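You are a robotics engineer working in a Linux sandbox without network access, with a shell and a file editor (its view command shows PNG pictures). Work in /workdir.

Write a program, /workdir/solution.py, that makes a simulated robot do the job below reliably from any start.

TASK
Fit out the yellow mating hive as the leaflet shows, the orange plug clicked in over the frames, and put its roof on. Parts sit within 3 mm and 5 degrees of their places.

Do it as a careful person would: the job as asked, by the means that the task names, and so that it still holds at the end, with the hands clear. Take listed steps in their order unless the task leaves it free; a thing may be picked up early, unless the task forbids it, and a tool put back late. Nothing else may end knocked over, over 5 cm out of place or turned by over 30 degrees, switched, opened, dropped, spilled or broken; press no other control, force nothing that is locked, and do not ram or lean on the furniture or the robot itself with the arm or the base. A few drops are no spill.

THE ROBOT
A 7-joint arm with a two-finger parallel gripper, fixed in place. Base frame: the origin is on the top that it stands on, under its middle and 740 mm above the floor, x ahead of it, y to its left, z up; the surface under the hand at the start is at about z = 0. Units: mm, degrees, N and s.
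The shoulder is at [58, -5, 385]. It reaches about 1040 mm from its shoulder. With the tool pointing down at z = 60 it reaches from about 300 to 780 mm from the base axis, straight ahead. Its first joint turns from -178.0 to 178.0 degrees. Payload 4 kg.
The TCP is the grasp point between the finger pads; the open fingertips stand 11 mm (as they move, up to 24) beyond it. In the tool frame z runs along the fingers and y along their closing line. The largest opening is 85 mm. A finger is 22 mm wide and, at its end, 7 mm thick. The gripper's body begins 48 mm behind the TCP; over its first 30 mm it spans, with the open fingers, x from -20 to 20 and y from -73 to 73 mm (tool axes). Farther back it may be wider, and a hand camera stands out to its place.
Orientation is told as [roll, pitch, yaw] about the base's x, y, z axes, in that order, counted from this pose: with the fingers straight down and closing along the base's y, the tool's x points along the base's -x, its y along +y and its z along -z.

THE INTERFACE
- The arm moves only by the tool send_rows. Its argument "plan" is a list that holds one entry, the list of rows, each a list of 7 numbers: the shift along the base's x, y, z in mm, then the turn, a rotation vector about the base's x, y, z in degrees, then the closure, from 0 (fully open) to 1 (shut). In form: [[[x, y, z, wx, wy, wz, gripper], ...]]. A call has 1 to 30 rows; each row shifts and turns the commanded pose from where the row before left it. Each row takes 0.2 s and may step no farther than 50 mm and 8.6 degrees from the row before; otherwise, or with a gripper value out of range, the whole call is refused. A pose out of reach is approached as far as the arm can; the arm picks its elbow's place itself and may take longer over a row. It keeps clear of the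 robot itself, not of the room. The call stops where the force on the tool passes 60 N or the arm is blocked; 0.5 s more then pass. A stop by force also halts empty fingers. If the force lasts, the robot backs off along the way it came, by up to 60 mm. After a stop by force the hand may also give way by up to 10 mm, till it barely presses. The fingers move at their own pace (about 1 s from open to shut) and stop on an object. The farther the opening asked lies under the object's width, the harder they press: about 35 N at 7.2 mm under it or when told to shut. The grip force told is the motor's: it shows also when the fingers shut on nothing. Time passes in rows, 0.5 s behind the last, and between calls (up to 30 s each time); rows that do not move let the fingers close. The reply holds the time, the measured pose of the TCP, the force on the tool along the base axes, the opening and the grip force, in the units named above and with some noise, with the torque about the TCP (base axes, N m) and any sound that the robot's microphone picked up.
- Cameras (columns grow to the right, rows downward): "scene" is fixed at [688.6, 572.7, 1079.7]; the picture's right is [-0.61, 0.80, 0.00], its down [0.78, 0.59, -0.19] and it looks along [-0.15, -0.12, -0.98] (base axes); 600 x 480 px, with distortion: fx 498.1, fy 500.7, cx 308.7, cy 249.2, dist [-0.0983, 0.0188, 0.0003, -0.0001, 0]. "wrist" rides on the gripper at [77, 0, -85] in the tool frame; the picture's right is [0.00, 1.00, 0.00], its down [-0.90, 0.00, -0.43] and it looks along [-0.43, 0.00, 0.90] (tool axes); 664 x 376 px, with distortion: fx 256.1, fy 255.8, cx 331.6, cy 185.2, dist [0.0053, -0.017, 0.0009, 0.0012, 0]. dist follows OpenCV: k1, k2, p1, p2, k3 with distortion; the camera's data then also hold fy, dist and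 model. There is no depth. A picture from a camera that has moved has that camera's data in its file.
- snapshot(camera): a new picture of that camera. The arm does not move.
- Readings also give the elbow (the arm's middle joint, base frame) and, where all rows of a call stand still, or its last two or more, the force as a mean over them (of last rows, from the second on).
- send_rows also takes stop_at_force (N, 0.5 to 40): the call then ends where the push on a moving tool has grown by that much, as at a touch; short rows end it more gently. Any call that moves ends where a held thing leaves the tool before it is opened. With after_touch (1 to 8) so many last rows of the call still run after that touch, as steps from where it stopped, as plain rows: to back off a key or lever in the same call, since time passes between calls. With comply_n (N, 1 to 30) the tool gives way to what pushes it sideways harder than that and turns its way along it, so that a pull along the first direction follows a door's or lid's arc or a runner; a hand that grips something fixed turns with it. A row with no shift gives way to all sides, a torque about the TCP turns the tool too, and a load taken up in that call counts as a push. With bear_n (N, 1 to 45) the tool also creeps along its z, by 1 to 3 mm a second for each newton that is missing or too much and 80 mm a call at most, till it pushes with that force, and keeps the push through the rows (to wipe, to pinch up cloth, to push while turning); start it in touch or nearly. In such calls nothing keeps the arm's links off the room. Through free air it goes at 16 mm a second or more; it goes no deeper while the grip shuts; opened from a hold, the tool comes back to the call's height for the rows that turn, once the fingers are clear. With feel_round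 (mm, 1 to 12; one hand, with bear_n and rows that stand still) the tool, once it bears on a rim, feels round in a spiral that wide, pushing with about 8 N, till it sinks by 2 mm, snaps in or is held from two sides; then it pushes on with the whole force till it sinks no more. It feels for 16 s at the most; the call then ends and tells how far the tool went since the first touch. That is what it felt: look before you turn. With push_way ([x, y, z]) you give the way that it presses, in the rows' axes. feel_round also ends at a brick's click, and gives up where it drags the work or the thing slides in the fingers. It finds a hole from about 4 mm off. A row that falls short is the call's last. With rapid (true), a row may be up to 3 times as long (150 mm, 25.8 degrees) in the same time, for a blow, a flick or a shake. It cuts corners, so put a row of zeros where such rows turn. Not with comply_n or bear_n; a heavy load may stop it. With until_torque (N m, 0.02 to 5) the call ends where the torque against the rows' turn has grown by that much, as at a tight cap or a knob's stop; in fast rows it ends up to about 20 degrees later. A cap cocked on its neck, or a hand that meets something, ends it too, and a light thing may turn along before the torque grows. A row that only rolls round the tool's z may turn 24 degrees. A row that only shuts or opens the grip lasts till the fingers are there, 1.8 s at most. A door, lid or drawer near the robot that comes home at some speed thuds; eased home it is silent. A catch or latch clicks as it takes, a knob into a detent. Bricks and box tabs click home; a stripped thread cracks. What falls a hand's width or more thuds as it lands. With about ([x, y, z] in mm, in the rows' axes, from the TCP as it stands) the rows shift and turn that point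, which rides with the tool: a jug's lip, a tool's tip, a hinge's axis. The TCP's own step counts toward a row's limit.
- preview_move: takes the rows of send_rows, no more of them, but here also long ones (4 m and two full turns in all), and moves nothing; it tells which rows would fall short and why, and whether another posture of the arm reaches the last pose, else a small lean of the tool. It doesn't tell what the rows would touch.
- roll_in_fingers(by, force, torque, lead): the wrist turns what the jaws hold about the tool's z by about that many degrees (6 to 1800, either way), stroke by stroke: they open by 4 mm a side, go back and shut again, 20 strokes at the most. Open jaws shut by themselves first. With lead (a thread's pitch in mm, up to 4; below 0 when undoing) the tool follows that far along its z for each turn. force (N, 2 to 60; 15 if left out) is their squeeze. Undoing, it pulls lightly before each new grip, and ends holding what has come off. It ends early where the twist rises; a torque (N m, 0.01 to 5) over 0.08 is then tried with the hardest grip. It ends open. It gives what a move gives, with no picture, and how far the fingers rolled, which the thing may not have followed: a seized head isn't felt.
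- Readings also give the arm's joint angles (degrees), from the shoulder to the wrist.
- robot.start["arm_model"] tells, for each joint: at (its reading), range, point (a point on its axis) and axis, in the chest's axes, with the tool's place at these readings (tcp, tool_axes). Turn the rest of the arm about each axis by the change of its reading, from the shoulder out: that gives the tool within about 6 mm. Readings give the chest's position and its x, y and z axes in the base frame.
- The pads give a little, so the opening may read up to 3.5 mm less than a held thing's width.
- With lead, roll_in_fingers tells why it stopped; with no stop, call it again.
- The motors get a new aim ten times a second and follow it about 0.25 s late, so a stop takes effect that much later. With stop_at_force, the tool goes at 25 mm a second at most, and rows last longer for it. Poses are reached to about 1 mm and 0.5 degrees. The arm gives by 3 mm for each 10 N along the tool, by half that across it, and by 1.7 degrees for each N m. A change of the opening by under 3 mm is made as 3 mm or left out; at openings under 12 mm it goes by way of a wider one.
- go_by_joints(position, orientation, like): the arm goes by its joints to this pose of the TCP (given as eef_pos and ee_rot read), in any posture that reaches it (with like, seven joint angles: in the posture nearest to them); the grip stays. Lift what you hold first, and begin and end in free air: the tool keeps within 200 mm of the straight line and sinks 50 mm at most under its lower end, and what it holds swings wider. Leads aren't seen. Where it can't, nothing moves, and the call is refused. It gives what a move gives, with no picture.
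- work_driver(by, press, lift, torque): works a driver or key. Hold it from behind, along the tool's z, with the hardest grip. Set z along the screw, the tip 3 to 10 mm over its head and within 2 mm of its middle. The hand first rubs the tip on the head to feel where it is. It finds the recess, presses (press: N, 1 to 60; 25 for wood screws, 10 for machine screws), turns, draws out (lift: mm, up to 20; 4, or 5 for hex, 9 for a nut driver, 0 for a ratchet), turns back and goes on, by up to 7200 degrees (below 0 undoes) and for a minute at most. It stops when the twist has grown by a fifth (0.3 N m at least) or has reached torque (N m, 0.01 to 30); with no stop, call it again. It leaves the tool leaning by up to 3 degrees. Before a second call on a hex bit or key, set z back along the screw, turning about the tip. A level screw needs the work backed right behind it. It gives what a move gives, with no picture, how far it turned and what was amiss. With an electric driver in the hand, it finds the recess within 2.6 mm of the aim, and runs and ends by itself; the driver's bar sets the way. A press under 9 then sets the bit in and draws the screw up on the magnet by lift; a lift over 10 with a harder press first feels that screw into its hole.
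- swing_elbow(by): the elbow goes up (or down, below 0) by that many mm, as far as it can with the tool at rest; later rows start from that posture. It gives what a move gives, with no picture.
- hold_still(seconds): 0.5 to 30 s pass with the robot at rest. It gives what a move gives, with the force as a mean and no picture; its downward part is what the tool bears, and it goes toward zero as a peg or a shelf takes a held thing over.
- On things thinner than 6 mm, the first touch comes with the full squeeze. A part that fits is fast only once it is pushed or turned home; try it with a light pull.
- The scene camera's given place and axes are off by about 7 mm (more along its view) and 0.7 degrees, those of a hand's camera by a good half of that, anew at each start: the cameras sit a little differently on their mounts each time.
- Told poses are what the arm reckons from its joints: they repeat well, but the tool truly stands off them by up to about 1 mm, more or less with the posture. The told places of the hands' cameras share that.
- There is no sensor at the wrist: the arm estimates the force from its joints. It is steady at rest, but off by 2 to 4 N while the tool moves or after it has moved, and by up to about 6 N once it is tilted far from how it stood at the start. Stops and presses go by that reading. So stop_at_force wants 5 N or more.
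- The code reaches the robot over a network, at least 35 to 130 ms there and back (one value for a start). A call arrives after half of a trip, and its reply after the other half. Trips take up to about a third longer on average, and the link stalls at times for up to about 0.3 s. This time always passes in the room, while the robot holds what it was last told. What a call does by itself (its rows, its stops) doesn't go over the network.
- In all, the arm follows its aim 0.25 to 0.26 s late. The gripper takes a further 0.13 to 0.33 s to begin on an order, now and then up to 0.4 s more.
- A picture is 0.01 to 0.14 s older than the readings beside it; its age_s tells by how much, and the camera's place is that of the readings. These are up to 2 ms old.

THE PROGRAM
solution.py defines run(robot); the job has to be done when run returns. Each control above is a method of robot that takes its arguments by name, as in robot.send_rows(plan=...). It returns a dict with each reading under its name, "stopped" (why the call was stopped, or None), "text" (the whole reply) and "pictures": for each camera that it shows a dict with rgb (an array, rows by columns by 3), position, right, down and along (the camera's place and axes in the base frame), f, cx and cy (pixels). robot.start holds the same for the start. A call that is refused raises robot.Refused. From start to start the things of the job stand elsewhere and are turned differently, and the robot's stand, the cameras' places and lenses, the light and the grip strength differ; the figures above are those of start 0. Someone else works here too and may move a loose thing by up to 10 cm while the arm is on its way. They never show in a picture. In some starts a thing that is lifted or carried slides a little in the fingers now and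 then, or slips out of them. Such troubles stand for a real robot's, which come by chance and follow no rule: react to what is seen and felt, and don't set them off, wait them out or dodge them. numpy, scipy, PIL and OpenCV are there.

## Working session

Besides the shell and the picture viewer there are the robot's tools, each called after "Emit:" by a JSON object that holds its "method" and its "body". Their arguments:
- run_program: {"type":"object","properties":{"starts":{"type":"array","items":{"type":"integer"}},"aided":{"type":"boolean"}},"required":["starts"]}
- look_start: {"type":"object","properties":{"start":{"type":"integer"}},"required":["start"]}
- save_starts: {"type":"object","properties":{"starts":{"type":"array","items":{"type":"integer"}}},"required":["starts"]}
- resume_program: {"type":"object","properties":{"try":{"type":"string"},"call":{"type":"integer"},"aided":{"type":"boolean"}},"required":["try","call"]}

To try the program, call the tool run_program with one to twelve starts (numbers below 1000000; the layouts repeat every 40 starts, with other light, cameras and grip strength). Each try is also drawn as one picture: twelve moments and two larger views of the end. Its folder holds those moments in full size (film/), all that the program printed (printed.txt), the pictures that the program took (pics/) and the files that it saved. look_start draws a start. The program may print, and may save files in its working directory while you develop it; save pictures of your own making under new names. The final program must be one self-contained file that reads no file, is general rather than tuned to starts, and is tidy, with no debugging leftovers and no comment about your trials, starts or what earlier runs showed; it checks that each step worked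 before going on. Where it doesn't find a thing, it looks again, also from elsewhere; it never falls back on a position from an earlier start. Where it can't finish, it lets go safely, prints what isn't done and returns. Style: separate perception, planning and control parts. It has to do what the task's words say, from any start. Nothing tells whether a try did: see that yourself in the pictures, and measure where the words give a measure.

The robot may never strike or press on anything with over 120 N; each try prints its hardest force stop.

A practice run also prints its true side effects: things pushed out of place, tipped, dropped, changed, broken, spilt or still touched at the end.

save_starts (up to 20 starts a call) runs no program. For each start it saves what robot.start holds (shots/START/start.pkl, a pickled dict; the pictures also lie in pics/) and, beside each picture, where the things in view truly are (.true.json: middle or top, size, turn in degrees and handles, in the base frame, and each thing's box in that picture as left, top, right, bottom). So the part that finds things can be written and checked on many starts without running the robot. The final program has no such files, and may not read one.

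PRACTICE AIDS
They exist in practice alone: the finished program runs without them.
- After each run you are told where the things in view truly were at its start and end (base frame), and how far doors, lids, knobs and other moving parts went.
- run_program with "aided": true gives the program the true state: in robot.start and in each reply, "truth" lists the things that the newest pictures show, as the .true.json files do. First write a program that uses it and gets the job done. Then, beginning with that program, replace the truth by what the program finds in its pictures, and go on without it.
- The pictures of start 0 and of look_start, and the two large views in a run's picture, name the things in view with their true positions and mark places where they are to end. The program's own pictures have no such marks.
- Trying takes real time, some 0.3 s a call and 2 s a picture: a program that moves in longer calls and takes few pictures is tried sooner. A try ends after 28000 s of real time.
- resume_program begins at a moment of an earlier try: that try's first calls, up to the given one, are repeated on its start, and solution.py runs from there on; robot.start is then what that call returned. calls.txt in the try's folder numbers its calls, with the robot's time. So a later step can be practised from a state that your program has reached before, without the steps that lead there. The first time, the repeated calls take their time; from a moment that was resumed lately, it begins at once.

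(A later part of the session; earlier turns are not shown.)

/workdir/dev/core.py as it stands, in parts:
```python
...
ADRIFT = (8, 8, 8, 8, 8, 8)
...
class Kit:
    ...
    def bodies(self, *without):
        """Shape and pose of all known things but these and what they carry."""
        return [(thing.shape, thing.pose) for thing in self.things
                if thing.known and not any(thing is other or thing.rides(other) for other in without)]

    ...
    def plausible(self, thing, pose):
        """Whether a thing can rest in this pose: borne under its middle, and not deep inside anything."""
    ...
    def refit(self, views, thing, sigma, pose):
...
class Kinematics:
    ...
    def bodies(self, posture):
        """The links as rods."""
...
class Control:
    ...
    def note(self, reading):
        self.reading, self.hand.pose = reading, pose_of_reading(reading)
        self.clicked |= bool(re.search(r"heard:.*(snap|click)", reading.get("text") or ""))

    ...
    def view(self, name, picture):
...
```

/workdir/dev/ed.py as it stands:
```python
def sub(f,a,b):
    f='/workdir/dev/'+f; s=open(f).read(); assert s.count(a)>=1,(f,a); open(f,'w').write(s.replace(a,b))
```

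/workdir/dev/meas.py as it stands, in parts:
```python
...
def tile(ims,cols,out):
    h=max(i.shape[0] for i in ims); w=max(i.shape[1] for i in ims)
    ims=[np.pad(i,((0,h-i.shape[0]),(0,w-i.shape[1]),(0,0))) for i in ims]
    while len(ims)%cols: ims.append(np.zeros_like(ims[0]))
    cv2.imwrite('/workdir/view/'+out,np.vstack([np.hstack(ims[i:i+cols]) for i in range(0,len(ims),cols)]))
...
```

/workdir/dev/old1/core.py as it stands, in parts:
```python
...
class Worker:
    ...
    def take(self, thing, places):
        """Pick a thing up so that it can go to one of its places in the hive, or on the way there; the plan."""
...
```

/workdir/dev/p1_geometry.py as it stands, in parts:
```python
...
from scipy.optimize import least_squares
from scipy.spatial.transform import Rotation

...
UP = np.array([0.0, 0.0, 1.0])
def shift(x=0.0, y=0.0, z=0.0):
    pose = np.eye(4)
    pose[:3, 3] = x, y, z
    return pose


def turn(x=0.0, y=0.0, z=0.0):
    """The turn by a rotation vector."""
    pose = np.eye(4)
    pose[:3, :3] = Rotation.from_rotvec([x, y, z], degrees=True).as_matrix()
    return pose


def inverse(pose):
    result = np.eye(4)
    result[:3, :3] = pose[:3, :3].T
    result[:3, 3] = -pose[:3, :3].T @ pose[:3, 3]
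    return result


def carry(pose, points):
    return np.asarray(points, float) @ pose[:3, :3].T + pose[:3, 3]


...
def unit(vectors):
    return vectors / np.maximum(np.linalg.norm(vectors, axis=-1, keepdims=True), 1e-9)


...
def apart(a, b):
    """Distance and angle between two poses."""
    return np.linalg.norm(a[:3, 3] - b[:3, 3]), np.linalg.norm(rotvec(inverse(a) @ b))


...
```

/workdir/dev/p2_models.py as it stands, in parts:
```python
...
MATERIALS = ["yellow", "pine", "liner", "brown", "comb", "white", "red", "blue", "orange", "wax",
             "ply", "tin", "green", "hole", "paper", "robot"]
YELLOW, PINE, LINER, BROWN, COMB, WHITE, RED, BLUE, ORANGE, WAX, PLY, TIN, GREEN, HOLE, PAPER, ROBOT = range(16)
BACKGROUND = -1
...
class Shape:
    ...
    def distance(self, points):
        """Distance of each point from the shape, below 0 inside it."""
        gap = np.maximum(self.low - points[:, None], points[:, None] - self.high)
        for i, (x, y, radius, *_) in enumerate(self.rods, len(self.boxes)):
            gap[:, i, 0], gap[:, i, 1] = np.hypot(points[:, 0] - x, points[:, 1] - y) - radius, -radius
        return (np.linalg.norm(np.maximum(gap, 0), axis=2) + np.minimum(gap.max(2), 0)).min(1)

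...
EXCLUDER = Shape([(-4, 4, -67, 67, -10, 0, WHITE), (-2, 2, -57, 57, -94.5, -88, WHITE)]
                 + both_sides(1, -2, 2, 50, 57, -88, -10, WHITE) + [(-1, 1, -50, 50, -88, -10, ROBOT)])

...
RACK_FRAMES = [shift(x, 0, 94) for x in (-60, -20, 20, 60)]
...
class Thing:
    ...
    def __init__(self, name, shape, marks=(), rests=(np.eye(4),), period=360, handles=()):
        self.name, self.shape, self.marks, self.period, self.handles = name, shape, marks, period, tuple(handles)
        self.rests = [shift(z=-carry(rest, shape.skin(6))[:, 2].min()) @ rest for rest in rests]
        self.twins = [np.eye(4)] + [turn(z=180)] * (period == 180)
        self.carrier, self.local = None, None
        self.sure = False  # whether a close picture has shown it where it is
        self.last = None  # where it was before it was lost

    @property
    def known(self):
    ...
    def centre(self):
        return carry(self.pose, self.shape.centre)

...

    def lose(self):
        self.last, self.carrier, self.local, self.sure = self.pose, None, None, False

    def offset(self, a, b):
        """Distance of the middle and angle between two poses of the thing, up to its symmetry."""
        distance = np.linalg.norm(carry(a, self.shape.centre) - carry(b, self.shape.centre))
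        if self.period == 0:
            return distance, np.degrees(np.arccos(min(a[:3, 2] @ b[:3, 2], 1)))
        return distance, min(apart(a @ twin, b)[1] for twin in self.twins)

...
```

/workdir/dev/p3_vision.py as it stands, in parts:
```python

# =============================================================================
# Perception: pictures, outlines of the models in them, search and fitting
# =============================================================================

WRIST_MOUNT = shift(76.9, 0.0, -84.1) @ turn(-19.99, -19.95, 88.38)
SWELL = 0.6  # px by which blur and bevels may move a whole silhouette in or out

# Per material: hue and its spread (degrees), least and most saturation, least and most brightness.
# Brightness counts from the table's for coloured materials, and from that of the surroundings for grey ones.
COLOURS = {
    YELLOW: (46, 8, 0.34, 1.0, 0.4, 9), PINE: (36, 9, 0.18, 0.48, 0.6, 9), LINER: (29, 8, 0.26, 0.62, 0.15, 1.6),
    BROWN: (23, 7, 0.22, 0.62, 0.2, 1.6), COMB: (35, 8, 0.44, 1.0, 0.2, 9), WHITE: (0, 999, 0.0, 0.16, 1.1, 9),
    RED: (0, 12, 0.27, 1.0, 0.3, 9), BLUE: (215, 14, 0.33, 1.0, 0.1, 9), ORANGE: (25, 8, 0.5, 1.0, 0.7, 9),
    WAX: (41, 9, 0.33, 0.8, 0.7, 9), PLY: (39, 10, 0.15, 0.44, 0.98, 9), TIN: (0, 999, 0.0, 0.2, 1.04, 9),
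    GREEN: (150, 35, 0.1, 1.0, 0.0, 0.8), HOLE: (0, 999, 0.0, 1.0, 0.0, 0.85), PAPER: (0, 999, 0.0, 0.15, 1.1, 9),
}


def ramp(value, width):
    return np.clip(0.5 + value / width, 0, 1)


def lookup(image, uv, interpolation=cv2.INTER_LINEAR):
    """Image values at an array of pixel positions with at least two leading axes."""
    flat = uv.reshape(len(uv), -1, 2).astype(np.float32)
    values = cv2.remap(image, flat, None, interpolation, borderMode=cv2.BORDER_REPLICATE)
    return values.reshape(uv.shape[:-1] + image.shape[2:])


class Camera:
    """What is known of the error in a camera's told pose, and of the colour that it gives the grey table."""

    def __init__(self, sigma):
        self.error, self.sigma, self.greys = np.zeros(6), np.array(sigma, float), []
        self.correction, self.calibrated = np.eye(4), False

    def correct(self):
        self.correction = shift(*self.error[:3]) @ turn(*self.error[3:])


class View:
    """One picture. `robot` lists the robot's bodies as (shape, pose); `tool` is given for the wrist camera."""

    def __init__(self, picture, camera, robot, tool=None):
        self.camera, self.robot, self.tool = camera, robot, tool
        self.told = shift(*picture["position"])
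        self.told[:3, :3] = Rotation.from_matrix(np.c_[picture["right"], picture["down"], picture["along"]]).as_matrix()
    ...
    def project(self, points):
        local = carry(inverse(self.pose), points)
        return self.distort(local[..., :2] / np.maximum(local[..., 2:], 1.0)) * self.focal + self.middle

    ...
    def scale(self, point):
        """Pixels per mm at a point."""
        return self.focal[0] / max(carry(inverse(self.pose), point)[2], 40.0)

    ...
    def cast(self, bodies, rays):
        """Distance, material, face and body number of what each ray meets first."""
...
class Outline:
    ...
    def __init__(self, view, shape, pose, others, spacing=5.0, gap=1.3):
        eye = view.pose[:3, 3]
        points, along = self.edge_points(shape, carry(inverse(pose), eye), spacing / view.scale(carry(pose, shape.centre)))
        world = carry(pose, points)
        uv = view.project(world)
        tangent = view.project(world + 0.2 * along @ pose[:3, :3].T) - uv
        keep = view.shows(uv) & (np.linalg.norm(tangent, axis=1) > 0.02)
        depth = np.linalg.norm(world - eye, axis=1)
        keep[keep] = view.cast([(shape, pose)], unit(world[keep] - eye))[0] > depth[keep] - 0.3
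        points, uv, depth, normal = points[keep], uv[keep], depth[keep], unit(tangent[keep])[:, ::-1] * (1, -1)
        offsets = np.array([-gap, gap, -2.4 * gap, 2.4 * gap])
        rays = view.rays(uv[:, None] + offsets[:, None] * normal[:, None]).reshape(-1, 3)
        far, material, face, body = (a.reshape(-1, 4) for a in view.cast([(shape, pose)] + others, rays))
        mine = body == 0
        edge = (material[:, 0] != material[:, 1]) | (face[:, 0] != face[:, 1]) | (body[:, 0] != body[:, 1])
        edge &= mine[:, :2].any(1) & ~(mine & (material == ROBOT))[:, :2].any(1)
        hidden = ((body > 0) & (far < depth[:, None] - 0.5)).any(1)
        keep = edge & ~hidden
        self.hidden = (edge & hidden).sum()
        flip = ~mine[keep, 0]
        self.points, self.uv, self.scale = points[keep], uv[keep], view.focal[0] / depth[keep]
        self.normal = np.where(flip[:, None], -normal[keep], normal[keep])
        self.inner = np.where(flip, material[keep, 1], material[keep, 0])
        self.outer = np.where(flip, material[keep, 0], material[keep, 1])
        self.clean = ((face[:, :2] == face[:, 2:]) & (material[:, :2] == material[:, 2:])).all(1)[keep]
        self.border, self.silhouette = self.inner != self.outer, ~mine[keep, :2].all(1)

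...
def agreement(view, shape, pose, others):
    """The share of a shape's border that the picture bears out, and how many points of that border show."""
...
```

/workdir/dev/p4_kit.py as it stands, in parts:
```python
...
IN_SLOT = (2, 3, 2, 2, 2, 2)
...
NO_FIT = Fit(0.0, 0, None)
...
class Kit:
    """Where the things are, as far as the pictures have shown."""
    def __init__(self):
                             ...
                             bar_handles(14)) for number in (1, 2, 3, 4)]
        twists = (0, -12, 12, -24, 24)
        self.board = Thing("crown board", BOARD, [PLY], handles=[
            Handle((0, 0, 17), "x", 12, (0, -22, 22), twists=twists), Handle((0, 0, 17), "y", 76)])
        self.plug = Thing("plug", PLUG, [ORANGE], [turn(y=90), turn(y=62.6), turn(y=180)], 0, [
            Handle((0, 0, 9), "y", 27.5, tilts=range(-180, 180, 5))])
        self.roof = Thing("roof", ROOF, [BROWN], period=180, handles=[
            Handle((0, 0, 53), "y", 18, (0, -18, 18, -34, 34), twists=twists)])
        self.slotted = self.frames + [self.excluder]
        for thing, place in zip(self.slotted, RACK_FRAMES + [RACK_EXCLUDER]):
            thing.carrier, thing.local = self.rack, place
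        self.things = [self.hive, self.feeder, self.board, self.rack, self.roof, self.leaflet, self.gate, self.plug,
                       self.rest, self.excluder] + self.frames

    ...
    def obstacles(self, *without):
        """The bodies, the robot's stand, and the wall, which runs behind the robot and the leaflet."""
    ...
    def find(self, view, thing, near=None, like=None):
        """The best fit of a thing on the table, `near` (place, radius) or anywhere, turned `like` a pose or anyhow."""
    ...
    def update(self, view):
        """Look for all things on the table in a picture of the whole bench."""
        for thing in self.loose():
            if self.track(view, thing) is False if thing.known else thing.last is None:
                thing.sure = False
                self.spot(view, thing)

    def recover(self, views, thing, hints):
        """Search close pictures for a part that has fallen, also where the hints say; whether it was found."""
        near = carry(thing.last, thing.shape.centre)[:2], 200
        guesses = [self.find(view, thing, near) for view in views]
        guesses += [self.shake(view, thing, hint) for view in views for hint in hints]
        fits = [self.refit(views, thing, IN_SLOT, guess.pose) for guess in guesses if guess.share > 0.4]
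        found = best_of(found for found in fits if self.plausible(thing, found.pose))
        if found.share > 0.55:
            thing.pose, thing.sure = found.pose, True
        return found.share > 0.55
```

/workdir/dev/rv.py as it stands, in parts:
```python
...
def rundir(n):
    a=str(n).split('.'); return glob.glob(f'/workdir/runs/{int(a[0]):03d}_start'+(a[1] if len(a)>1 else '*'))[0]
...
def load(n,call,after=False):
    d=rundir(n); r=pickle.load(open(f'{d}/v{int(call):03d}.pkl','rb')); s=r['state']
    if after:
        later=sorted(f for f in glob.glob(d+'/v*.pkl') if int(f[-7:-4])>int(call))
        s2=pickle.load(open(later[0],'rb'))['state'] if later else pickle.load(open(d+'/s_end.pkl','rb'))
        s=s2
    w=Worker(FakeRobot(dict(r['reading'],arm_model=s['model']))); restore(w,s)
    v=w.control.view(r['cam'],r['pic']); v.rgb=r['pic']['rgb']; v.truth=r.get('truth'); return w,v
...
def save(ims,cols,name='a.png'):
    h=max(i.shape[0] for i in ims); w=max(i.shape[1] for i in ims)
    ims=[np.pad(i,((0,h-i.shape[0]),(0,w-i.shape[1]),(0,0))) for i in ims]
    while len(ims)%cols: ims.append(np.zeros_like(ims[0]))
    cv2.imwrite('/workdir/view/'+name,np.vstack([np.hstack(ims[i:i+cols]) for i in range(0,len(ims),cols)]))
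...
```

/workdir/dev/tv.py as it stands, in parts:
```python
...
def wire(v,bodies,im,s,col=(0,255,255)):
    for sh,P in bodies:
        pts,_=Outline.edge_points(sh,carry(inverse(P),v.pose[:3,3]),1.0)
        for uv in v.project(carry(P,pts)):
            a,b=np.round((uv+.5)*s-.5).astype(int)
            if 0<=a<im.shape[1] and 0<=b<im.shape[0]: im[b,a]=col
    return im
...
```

```bash
cd /workdir/dev; python - <<'E'
from ed import sub
sub('p2_models.py','''"ply", "tin", "green", "hole", "paper", "robot"]
YELLOW, PINE, LINER, BROWN, COMB, WHITE, RED, BLUE, ORANGE, WAX, PLY, TIN, GREEN, HOLE, PAPER, ROBOT = range(16)''','''"ply", "tin", "green", "hole", "paper", "mesh", "robot"]
YELLOW, PINE, LINER, BROWN, COMB, WHITE, RED, BLUE, ORANGE, WAX, PLY, TIN, GREEN, HOLE, PAPER, MESH, ROBOT = range(17)''')
sub('p2_models.py','(-1, 1, -50, 50, -88, -10, ROBOT)','(-1, 1, -50, 50, -88, -10, MESH)')
sub('p3_vision.py','~(mine & (material == ROBOT))','~(mine & (material >= MESH))')
sub('p3_vision.py','''        self.correction, self.calibrated = np.eye(4), False
''','''        self.correction, self.calibrated = np.eye(4), False
        self.palette = np.zeros((len(MATERIALS) + 1,) + SHADES, np.float32)
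''')
sub('p3_vision.py','''

def ramp(''','''SHADES = (36, 30, 12, 5)  # the steps in which redness, blueness, brightness and grain are counted


def ramp(''')
s=open('p3_vision.py').read()
s+='''

# =============================================================================
# Perception: the search for a part that has fallen and may lie in any pose
# =============================================================================

class Chart:
    """A picture without its distortion, at half its size, beside what the known bodies would show there."""

    def __init__(self, view, bodies):
        self.view, self.eye, self.size = view, view.pose[:3, 3], view.size // 2
        self.lens = np.c_[np.diag(np.r_[view.focal / 2, 0])[:, :2], np.r_[view.middle / 2, 1]] @ inverse(view.pose)[:3]
        pixels = np.dstack(np.meshgrid(*[np.arange(size) for size in self.size], [1.0]))
        rays = pixels.reshape(-1, 3) @ np.linalg.inv(self.lens[:, :3]).T
        depth, material, _, _ = view.cast(bodies + view.robot, unit(rays))
        self.depth, self.material = (depth / np.linalg.norm(rays, axis=1)).astype(np.float32), material
        rgb = np.sqrt(view.light) + 0.02
        red, green, blue = np.log(cv2.split(cv2.GaussianBlur(rgb, (0, 0), 0.9)))
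        grain = cv2.blur(np.abs(np.log(rgb[..., 1]) - cv2.GaussianBlur(green, (0, 0), 1.2)), (5, 5))
        steps = np.dstack([(red - green) / 0.04 + 14, (blue - green) / 0.08 + 20, green / 0.22 + 12, np.sqrt(grain) * 13])
        steps = lookup(steps, view.project(self.eye + 100 * rays).reshape(*self.size[::-1], 2)).reshape(-1, 4)
        self.shade = np.ravel_multi_index(steps.astype(int).T, SHADES, mode="clip")
        self.clues = None

    def learn(self):
        """Add the picture's colours to those that the camera knows for each material."""
        plan, kernel = self.material.reshape(self.size[::-1]).astype(np.float32), np.ones((3, 3))
        plain = (cv2.erode(plan, kernel) == cv2.dilate(plan, kernel)).ravel()
        palette = self.view.camera.palette.reshape(len(MATERIALS) + 1, -1)
        for material in np.unique(self.material[plain]):
            shades = self.shade[plain & (self.material == material)]
            palette[material] += np.bincount(shades, minlength=palette.shape[1]) / np.sqrt(len(shades))

    def weigh(self):
        """For each material, how much better each pixel suits it than what is expected there, from -1 to 1."""
        density = gaussian_filter(self.view.camera.palette, (0, 0.7, 0.7, 1.3, 0.6), mode="nearest")
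        density = density.reshape(len(density), -1)
        density = np.log(density / (density.sum(1, keepdims=True) + 1e-9) + 3e-5)[:, self.shade]
        self.clues = np.clip((density - density[self.material, np.arange(len(self.shade))]) / 2.5, -1, 1)
        return self

    def read(self, clues, materials, seen):
        """The clues at points in the lens's coordinates, 0 for those that do not show."""
        column, row, depth = seen[..., 0, :], seen[..., 1, :], np.maximum(seen[..., 2, :], 1)
        column, row = (column / depth + 0.5).astype(np.int32), (row / depth + 0.5).astype(np.int32)
        inside = (column > 0) & (column < self.size[0]) & (row > 0) & (row < self.size[1]) & (depth > 60)
        pixel = (row * self.size[0] + column) * inside
        return clues.take(materials * len(self.depth) + pixel) * (inside & (depth < self.depth[pixel] + 2))


SIGHTS = Rotation.random(300, random_state=0).apply(UP)


@functools.lru_cache(None)
def aspects(shape):
    """For each direction of sight: points spread over what shows of a shape, their materials, and that area."""
    points, materials, areas = [], [], []
    rank = np.arange(2500)
    disc = shape.radius * np.sqrt(rank / len(rank))[:, None] * np.c_[np.cos(2.39996 * rank), np.sin(2.39996 * rank)]
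    for sight in SIGHTS:
        rays = unit(disc @ np.linalg.svd([sight])[2][1:] - 1000 * sight)
        depth, material, _ = shape.cast(shape.centre + 1000 * sight, rays)
        hits = np.flatnonzero(np.isfinite(depth))
        picks = np.random.default_rng(0).choice(hits, 240, replace=len(hits) < 240)
        points.append(np.c_[1000 * sight + depth[picks, None] * rays[picks], np.ones(len(picks))].T)
        materials.append(material[picks])
        areas.append(len(hits))
    return np.array(points, np.float32), np.array(materials), np.array(areas) / max(areas)


class Quest:
    """Searches a box of space for the poses of a shape that best explain what is new in several charts."""

    CELL = 4.0

    def __init__(self, charts, shape, bodies, centre, span):
        self.charts, self.shape, self.random = charts, shape, np.random.default_rng(0)
        self.low, self.centre, self.span = np.r_[centre - span - shape.radius, -8], centre, span
        self.solid = np.zeros(((np.r_[centre + span + shape.radius, 260] - self.low) // self.CELL).astype(int), bool)
        self.solid[:, :, :2] = True
        for other, pose in bodies:
            inner = np.stack(np.meshgrid(*[np.arange(-half, half, 3.0) for half in other.half]), -1).reshape(-1, 3)
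            if np.linalg.norm(carry(pose, other.centre)[:2] - centre) < 1.5 * span + other.radius:
                inner = inner[other.distance(inner + other.centre) < -1.5] + other.centre
                self.solid.flat[self.cells(carry(pose, inner))] = True
        self.skin = self.random.permutation(shape.skin(6))[:120] - shape.centre

    def cells(self, points):
        steps = np.moveaxis((points - self.low) / self.CELL, -1, 0).astype(int)
        return np.ravel_multi_index(steps, self.solid.shape, mode="clip")

    def rate(self, poses, count=240):
        """Scores for poses of the shape's middle, from that many points in each chart."""
        points, materials, areas = aspects(self.shape)
        turns, middles = poses[:, :3, :3], poses[:, :3, 3]
        skin = self.skin[:count] @ turns.transpose(0, 2, 1) + middles[:, None]
        scores = -2.0 * self.solid.take(self.cells(skin)).mean(1)
        for chart in self.charts:
            sight = (np.einsum("nij,ni->nj", turns, chart.eye - middles) @ SIGHTS.T).argmax(1)
            seen = (chart.lens @ poses).astype(np.float32) @ points[sight, :, :count]
            clues = chart.read(chart.clues, materials[sight, :count], seen)
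            scores += clues.mean(1) * areas[sight] / len(self.charts)
        return scores

    def sites(self, count):
        """Places for the shape's middle, drawn by how much the pictures speak for them."""
        steps = np.arange(-self.span, self.span, 8.0)
        sites = np.stack(np.meshgrid(self.centre[0] + steps, self.centre[1] + steps, np.arange(4, 180, 8.0), [1.0]))
        sites, support = sites.reshape(4, -1), 0
        for chart in self.charts:
            clues = chart.clues[np.unique(self.shape.material)].max(0).reshape(chart.size[::-1])
            size = 0.12 * self.shape.radius * chart.view.scale(np.r_[self.centre, 50])
            support = support + chart.read(cv2.GaussianBlur(clues, (0, 0), size), 0, chart.lens @ sites)
        weight = np.maximum(support, 1e-3).astype(float) ** 4
        return sites[:3, self.random.choice(len(weight), count, p=weight / weight.sum())].T

    def best(self, hints):
        """The best (score, pose) that climbs from many starts arrive at, the best first."""
        poses = np.tile(np.eye(4), (8000, 1, 1))
        poses[:, :3, :3] = Rotation.random(len(poses), random_state=0).as_matrix()
        poses[:, :3, 3] = self.sites(len(poses))
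        poses = poses[np.argsort(-self.rate(poses, 40))[:300]]
        poses = np.array([hint @ shift(*self.shape.centre) for hint in hints] * 5 + list(poses))
        for keep, size, count in ((300, 0.3, 40), (300, 0.2, 40), (150, 0.15, 60), (100, 0.1, 60), (60, 0.07, 120),
                                  (40, 0.05, 120), (40, 0.03, 240), (30, 0.02, 240)):
            tries = np.repeat(poses[:keep, None], 25, axis=1)
            steps = self.random.normal(0, size, (len(tries), 25, 6)) * np.linspace(0, 1, 25)[:, None] ** 0.5
            turns = Rotation.from_rotvec(steps[..., 3:].reshape(-1, 3)).as_matrix().reshape(-1, 25, 3, 3)
            tries[..., :3, :3] = turns @ tries[..., :3, :3]
            tries[..., :3, 3] += 0.5 * self.shape.radius * steps[..., :3]
            scores = self.rate(tries.reshape(-1, 4, 4), count).reshape(-1, 25)
            order = np.argsort(-scores.max(1))
            poses, scores = tries[order, scores.argmax(1)[order]], scores.max(1)[order]
        return list(zip(scores, poses @ shift(*-self.shape.centre)))
'''
open('p3_vision.py','w').write(s)
E
python mk.py exp=e5.py
cat > t25.py <<'E'
# cases of dropped parts: build the kit, palette and views
from rv import *
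from t24 import startview
def getview(w,d,c):
    r=pickle.load(open(f'{d}/v{c:03d}.pkl','rb')); w.control.note(r['reading']); v=w.control.view(r['cam'],r['pic']); v.rgb=r['pic']['rgb']; v.truth=r.get('truth'); v.call=c; return v
def cases(run):
    d=rundir(run); allc=sorted(int(f[-7:-4]) for f in glob.glob(d+'/v*.pkl')); C=pickle.load(open(d+'/cases.pkl','rb'))
    skip={c for _,cs,_ in C for c in cs}; pal={n:0 for n in ('wrist','scene')}; found={}; done=3
    for i,cs,last in C:
        for c in allc[done:]:
            if c>=cs[0]: break
            done+=1
            if c in skip: continue
            w,v=load(run,c,True)
            if v.tool is not None: 
                for j,P in found.items(): w.kit.things[j].carrier=None; w.kit.things[j].pose=P
            Chart(v,w.kit.bodies()).learn(); n='scene' if v.tool is None else 'wrist'; pal[n]=pal[n]+v.camera.palette
        w,v=load(run,cs[0]); k=w.kit
        for j,P in found.items(): k.things[j].carrier=None; k.things[j].pose=P
        for n in pal: w.control.cameras[n].palette+=pal[n]
        vs=[getview(w,d,c) for c in cs]; t=k.things[i]
        yield w,t,vs,last
        if t.known: found[i]=t.pose
def truth_err(t,vs,P):
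    c=[np.array(x['centre'])-carry(P,t.shape.centre) for v in vs for x in v.truth or [] if x['name'].split()[-1] in t.name.split() and 'rest' not in x['name']]
    return min(c,key=np.linalg.norm) if c else None
if __name__=='__main__':
    ims=[]
    for run in sys.argv[1:]:
        for w,t,vs,last in cases(run):
            k=w.kit; t0=time.time(); wr=[v for v in vs if v.tool is not None]
            ch=[Chart(v,k.bodies()).weigh() for v in wr]; t1=time.time()
            q=Quest(ch,t.shape,k.bodies(),carry(last,t.shape.centre)[:2],250); t2=time.time(); res=q.best([]); t3=time.time()
            s,P=res[0]; f=k.refit(wr,t,ADRIFT,P)
            print(run,t.name,f'{t1-t0:.1f} {t2-t1:.1f} {t3-t2:.1f}s',np.array([r[0] for r in res[::7]]),truth_err(t,vs,P),'fit',round(f.share,2),f.count,truth_err(t,vs,f.pose),k.plausible(t,f.pose))
            if f.share>.5: t.pose=f.pose
            j=int(np.argmax([agreement(v,t.shape,f.pose,k.bodies(t)+v.robot)[1] for v in wr])); c=ch[j]; v=wr[j]
            e=c.clues[np.unique(t.shape.material)].max(0).reshape(c.size[::-1])
            im=cv2.resize(v.rgb[:,:,::-1],None,fx=.5,fy=.5,interpolation=cv2.INTER_AREA)
            ims+=[np.dstack([((e+1)*127).astype(np.uint8)]*3),wire(v,[(t.shape,f.pose)],im,.5)]
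    save(ims,6)
E
python t25.py 18.7 18.9 18.10 18.11
```

```text
18.7 frame 1 0.3 0.8 0.4s [0.11 0.04 0.03 0.02 0.01] [18.62 25.8  36.36] fit 0.45 1019.0 [18.25 25.55 36.89] True
18.7 frame 3 0.3 0.9 0.3s [0.28 0.19 0.16 0.07 0.04] [ 0.94 -0.57 -2.12] fit 0.83 1130.0 [-0.08 -0.32  0.41] True
18.7 gate 0.3 0.8 0.4s [0.72 0.68 0.66 0.65 0.64] [-0.57 -0.12  0.47] fit 0.9 424.0 [-0.01 -0.37 -0.11] True
18.9 excluder 0.3 0.8 0.4s [0.75 0.73 0.72 0.69 0.69] [-0.46  1.64 -5.82] fit 0.9 538.0 [-0.47  0.02 -2.38] True
18.9 frame 3 0.3 0.8 0.2s [0.23 0.17 0.15 0.13 0.12] [-13.95  -7.25  -7.2 ] fit 0.54 533.0 [ -2.32 -13.17   0.22] True
18.9 feeder 0.3 0.6 0.4s [0.39 0.37 0.34 0.32 0.31] [ 4.38 -5.8  -4.42] fit 0.75 923.0 [ 0.3  -0.67 -0.42] True
18.9 crown board 0.2 0.8 0.5s [0.88 0.86 0.86 0.85 0.84] [-2.38 -1.35  4.61] fit 0.86 1553.0 [-0.57 -0.43 -0.88] True
18.10 excluder 0.3 0.9 0.3s [0.59 0.57 0.56 0.55 0.54] [-63.38 225.51  53.38] fit 0.16 544.0 [-65.09 235.3   64.77] False
18.10 frame 1 0.3 0.9 0.3s [0.15 0.14 0.13 0.13 0.12] [128.27 218.18 -12.52] fit 0.26 555.0 [130.44 224.92  -7.1 ] False
18.10 frame 3 0.3 0.6 0.3s [0.23 0.19 0.15 0.11 0.1 ] [-0.2   4.27  0.73] fit 0.81 1001.0 [-0.42  0.34  1.16] True
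18.10 plug 0.3 0.8 0.5s [0.21 0.21 0.2  0.2  0.19] [-65.57 -62.54 -24.85] fit 0.31 282.0 [-65.66 -61.57 -25.82] False
18.10 crown board 0.2 0.6 0.3s [0.84 0.79 0.77 0.73 0.68] [ 0.71 -1.89 -4.45] fit 0.89 1448.0 [-0.63  0.11  0.4 ] True
18.11 crown board 0.1 0.7 0.2s [0.85 0.78 0.75 0.71 0.69] [-0.68 -0.48 -1.83] fit 0.75 716.0 [-0.19  0.21  0.19] True
```

View /workdir/view/a.png

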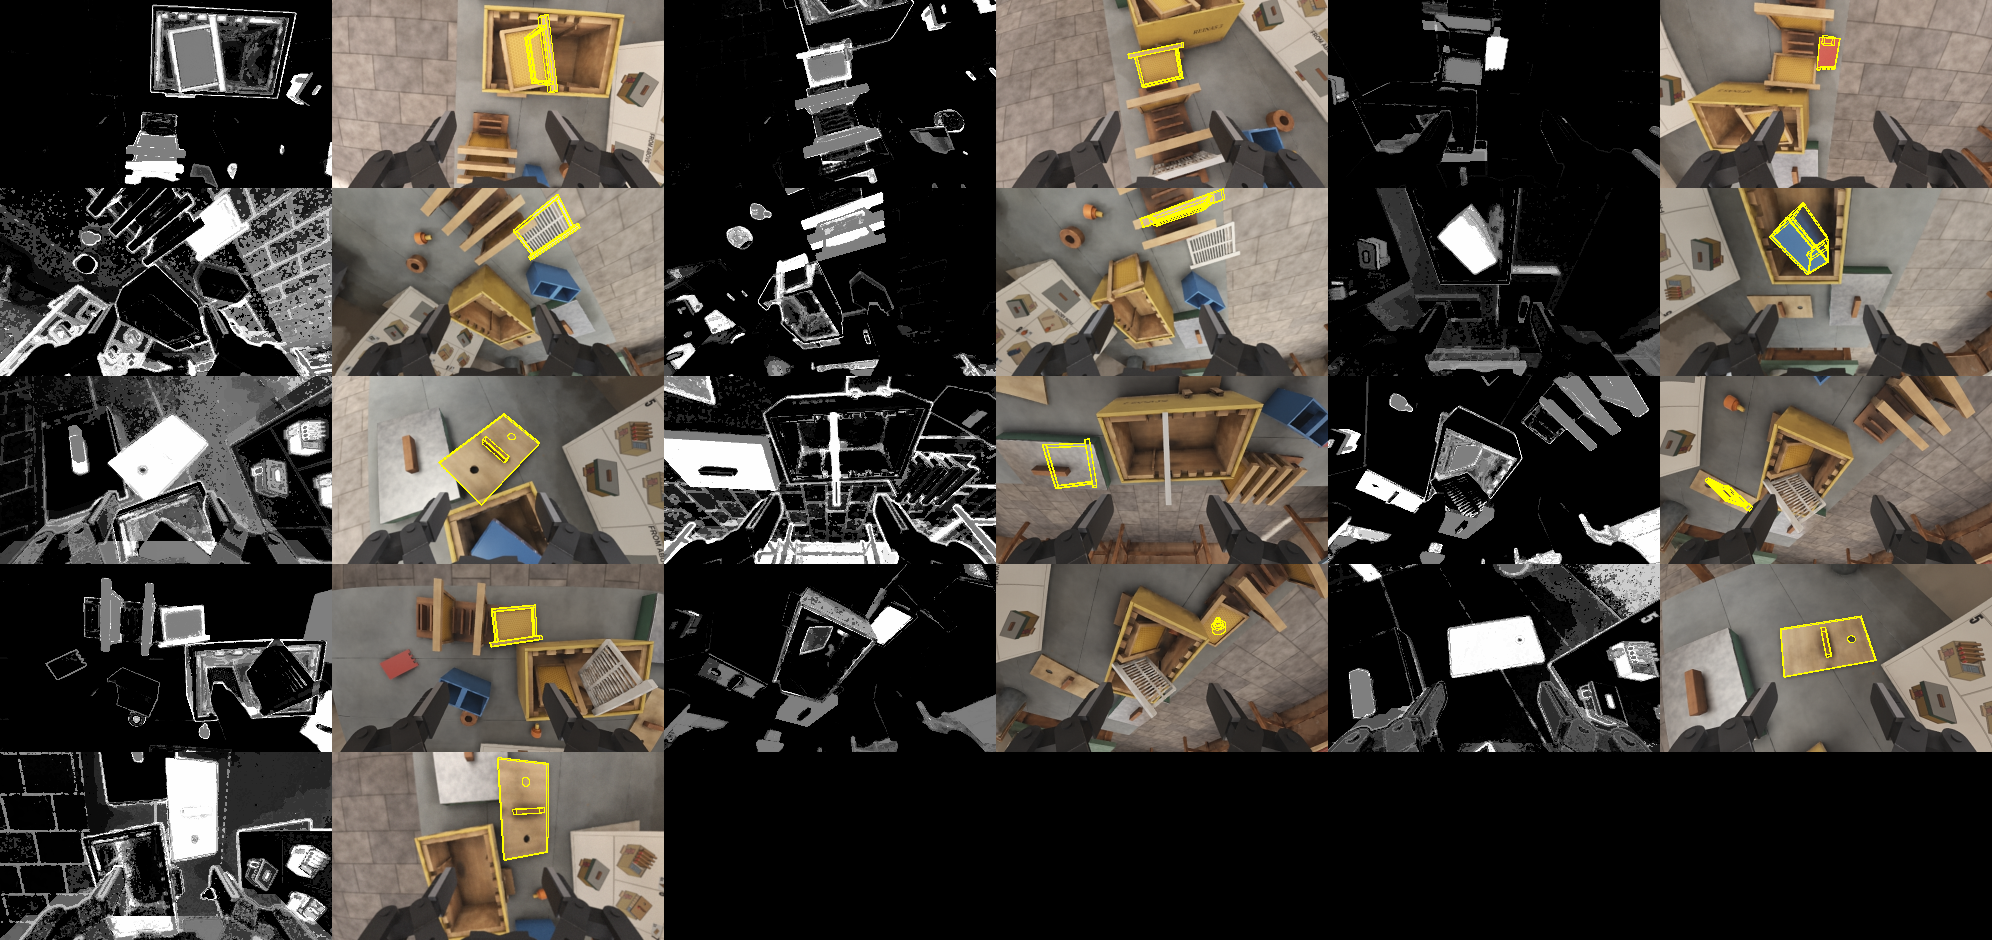

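```bash
cd /workdir/dev; python - <<'E'
from ed import sub
s=open('p3_vision.py').read()
a=s.index('    def weigh(self):'); b=s.index('    def read(self, clues')
s=s[:a]+'''    def weigh(self, odds):
        """For each material, how much better each pixel suits it than what is expected there, from -1 to 1."""
        sought, expected = odds
        self.clues = np.clip((sought[:, self.shade] - expected[self.material, self.shade]) / 2.5, -1, 1)
        return self

'''+s[b:]
s=s.replace('''        self.correction = shift(*self.error[:3]) @ turn(*self.error[3:])
''','''        self.correction = shift(*self.error[:3]) @ turn(*self.error[3:])

    def odds(self):
        """Log frequencies of each material's shades: loose ones for a part in new light, and strict ones."""
        counts = self.palette / (self.palette.sum((1, 2, 3, 4), keepdims=True) + 1e-9)
        near, far = (gaussian_filter(counts, spread, mode="nearest").reshape(len(counts), -1)
                     for spread in ((0, 0.7, 0.7, 1.3, 0.6), (0, 2.2, 1.8, 3.5, 0.8)))
        return np.log(0.4 * near + 0.6 * far + 1e-5), np.log(0.9 * near + 0.1 * far + 2e-5)
''')
a=s.index('    def best(self, hints):')
s=s[:a]+'''    def climb(self, poses, size, count):
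        """Each pose, or a better one at about this angle (radians) from it; the best first, without repeats."""
        tries = np.repeat(poses[:, None], 30, axis=1)
        steps = self.random.normal(0, size, (len(tries), 30, 6)) * np.linspace(0, 1, 30)[:, None] ** 0.5
        turns = Rotation.from_rotvec(steps[..., 3:].reshape(-1, 3)).as_matrix().reshape(-1, 30, 3, 3)
        tries[..., :3, :3] = turns @ tries[..., :3, :3]
        tries[..., :3, 3] += 0.5 * self.shape.radius * steps[..., :3]
        scores = self.rate(tries.reshape(-1, 4, 4), count).reshape(-1, 30)
        order = np.argsort(-scores.max(1))
        poses = tries[order, scores.argmax(1)[order]]
        traits = (poses[:, :3] / (1, 1, 1, 0.5 * self.shape.radius)).reshape(len(poses), -1)
        return poses[~np.tril(cdist(traits, traits) < 0.35, -1).any(1)]

    def best(self, hints):
        """The best poses that climbs from the hints and from many chance poses arrive at."""
        poses = np.tile(np.eye(4), (30000, 1, 1))
        poses[:, :3, :3] = Rotation.random(len(poses), random_state=0).as_matrix()
        poses[:, :3, 3] = self.sites(len(poses))
        poses = poses[np.argsort(-self.rate(poses, 40))]
        for keep, size, count in ((800, 0.3, 40), (600, 0.2, 40), (400, 0.15, 60), (200, 0.1, 60)):
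            poses = self.climb(poses[:keep], size, count)
        flipped = [pose @ flip for pose in poses[:20] for flip in FLIPS]
        poses = np.array([hint @ shift(*self.shape.centre) for hint in hints] + flipped + list(poses[:80]))
        for size, count in ((0.12, 80), (0.08, 80), (0.05, 120), (0.03, 240), (0.02, 240)):
            poses = self.climb(poses, size, count)[:round(1000 * size) + 20]
        return poses @ shift(*-self.shape.centre)
'''
s=s.replace('''SIGHTS = Rotation''','''FLIPS = [turn(x=180), turn(y=180), turn(z=180), turn(x=90), turn(x=-90)]
SIGHTS = Rotation''')
open('p3_vision.py','w').write(s)
sub('p1_geometry.py','from scipy.spatial.transform','from scipy.spatial.distance import cdist\nfrom scipy.spatial.transform')

s=open('p4_kit.py').read()
a=s.index('    def recover(self, views')
s=s[:a]+'''    def seek(self, views, thing, centre, span=260):
        """The best fit of a part in any pose near a place, and how well the colours bear that out."""
        odds = {camera: camera.odds() for camera in dict.fromkeys(view.camera for view in views)}
        charts = [Chart(view, self.bodies(thing)).weigh(odds[view.camera]) for view in views]
        quest, tried, results = Quest(charts, thing.shape, self.obstacles(thing), centre, span), [], [(0.0, NO_FIT)]
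        for pose in quest.best(thing.hints):
            if len(tried) < 10 and not any(np.less(thing.offset(pose, other), (12, 15)).all() for other in tried):
                tried.append(pose)
                found = self.refit(views, thing, ADRIFT, pose)
                if found.count > 60 and self.plausible(thing, found.pose):
                    results.append((quest.rate(found.pose[None] @ shift(*thing.shape.centre))[0], found))
        self.results = results
        return max(results, key=lambda result: result[0] + result[1].share)

    def recover(self, views, centre):
        """Check the parts round a place against close pictures, and search these for all that are lost."""
        shaken = {}
        for thing in self.parts:
            if thing.known and thing.carrier is not self.hand and np.linalg.norm(thing.centre[:2] - centre) < 260:
                found = self.refit(views, thing, IN_SLOT, thing.pose)
                if found.count > 60 and found.share < 0.6:
                    shaken[thing] = thing.carrier, thing.local, thing.sure
        for thing in shaken:
            thing.lose()
        while True:
            lost = [thing for thing in self.parts if not thing.known and thing.last is not None]
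            finds = [(*self.seek(views, thing, centre), shape) for shape, thing in {t.shape: t for t in lost}.items()]
            finds = [(score + found.share, found.pose, shape) for score, found, shape in finds
                     if found.share > 0.55 and score > 0.05]
            if not finds:
                break
            _, pose, shape = max(finds, key=lambda find: find[0])
            thing = min((thing for thing in lost if thing.shape is shape), key=lambda thing: apart(thing.last, pose)[0])
            thing.pose, thing.sure = pose, True
        for thing, state in shaken.items():
            if not thing.known:
                found = self.refit(views, thing, IN_SLOT, thing.last)
                if found.count <= 60 or found.share > 0.4:
                    (thing.carrier, thing.local, thing.sure), thing.last = state, None
'''
s=s.replace('''        self.slotted = self.frames + [self.excluder]
        for thing, place in zip(self.slotted, RACK_FRAMES''','''        self.parts = self.frames + [self.excluder, self.gate, self.feeder, self.board, self.plug, self.roof]
        for thing, place in zip(self.parts, RACK_FRAMES''')
open('p4_kit.py','w').write(s)
sub('p2_models.py','''        self.last = None  # where it was before it was lost
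''','''        self.last = None  # where it was before it was lost
        self.hints = []  # poses near which it may have come to lie
''')
sub('p2_models.py','''    def lose(self):
''','''    def lose(self):
        self.hints = self.hints[-3:] + [self.pose]
''')
s=open('t25.py').read()
a=s.index("if __name__")
s=s[:a].replace("        if t.known: found[i]=t.pose","        found.update({j:x.pose for j,x in enumerate(k.things) if x.known and x in k.parts and x.carrier is None})")+'''if __name__=='__main__':
    ims=[]; seek=Kit.seek
    def s2(k,views,t,*a):
        r=seek(k,views,t,*a)
        if os.environ.get('V'): print('    ',t.name,[(round(float(s),2),round(float(f.share),2),int(f.count),round(np.linalg.norm(truth_err(t,views,f.pose) if truth_err(t,views,f.pose) is not None else -1))) for s,f in sorted(k.results[1:],key=lambda r:-r[0]-r[1].share)[:4]])
        return r
    Kit.seek=s2
    for run in sys.argv[2:]:
        for w,t,vs,last in cases(run):
            k=w.kit; t0=time.time(); wr=[v for v in vs if v.tool is not None]; t.last=last
            for v in wr: Chart(v,k.bodies()).learn()
            old={x:x.pose for x in k.parts if x.known}
            k.recover(wr,carry(last,t.shape.centre)[:2])
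            ch=[x for x in k.parts if x.known and (x not in old or not np.allclose(old[x],x.pose))]
            print(run,t.name,f'{time.time()-t0:.0f}s',[(x.name,truth_err(x,vs,x.pose)) for x in ch],'LOST',[x.name for x in k.parts if not x.known and x.last is not None])
            P=t.pose if t.known else last
            j=int(np.argmax([agreement(v,t.shape,P,k.bodies(t)+v.robot)[1] for v in wr])); v=wr[j]; c=Chart(v,k.bodies(t)).weigh(v.camera.odds())
            e=c.clues[np.unique(t.shape.material)].max(0).reshape(c.size[::-1])
            im=cv2.resize(v.rgb[:,:,::-1],None,fx=.5,fy=.5,interpolation=cv2.INTER_AREA)
            ims+=[np.dstack([((e+1)*127).astype(np.uint8)]*3),wire(v,[(x.shape,x.pose) for x in ch],im,.5,(255,0,255))]
    save(ims,6,sys.argv[1]+'.png')
'''
open('t25.py','w').write(s)
E
python mk.py exp=e5.py; export OMP_NUM_THREADS=1; V=1 python t25.py b 18.7 18.9 > /tmp/a.txt & V=1 python t25.py a 18.10 18.11; wait; cat /tmp/a.txt
```

```text
     excluder [(0.14, 0.88, 998, 0), (0.15, 0.88, 1009, 0)]
18.10 excluder 10s [('excluder', array([-0.35, -0.03, -0.07]))] LOST []
     frame 1 []
18.10 frame 1 7s [] LOST ['frame 1']
     frame 3 [(0.24, 0.8, 1002, 1), (0.24, 0.8, 1002, 1), (0.21, 0.8, 1002, 2), (0.2, 0.76, 996, 1)]
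18.10 frame 3 7s [('frame 3', array([-0.42,  0.33,  1.13]))] LOST []
     frame 1 []
     plug [(0.07, 0.6, 206, 0), (0.04, 0.61, 201, 0), (0.05, 0.59, 208, 1), (0.04, 0.6, 206, 0)]
     frame 1 []
18.10 plug 18s [('plug', array([-0.38, -0.08,  0.18]))] LOST ['frame 1']
18.10 crown board 0s [] LOST []
     crown board [(0.56, 0.82, 716, 1), (0.56, 0.82, 716, 0), (0.56, 0.82, 716, 0), (0.56, 0.75, 716, 0)]
18.11 crown board 5s [('crown board', array([-0.22,  0.11,  0.48]))] LOST []
```

```bash
cat /tmp/a.txt; cd /workdir/dev; python - <<'E'
import cv2,numpy as np
a=cv2.imread('../view/a.png');b=cv2.imread('../view/b.png'); cv2.imwrite('../view/a.png',np.vstack([a,b]))
E
```

```text
(no output)
```

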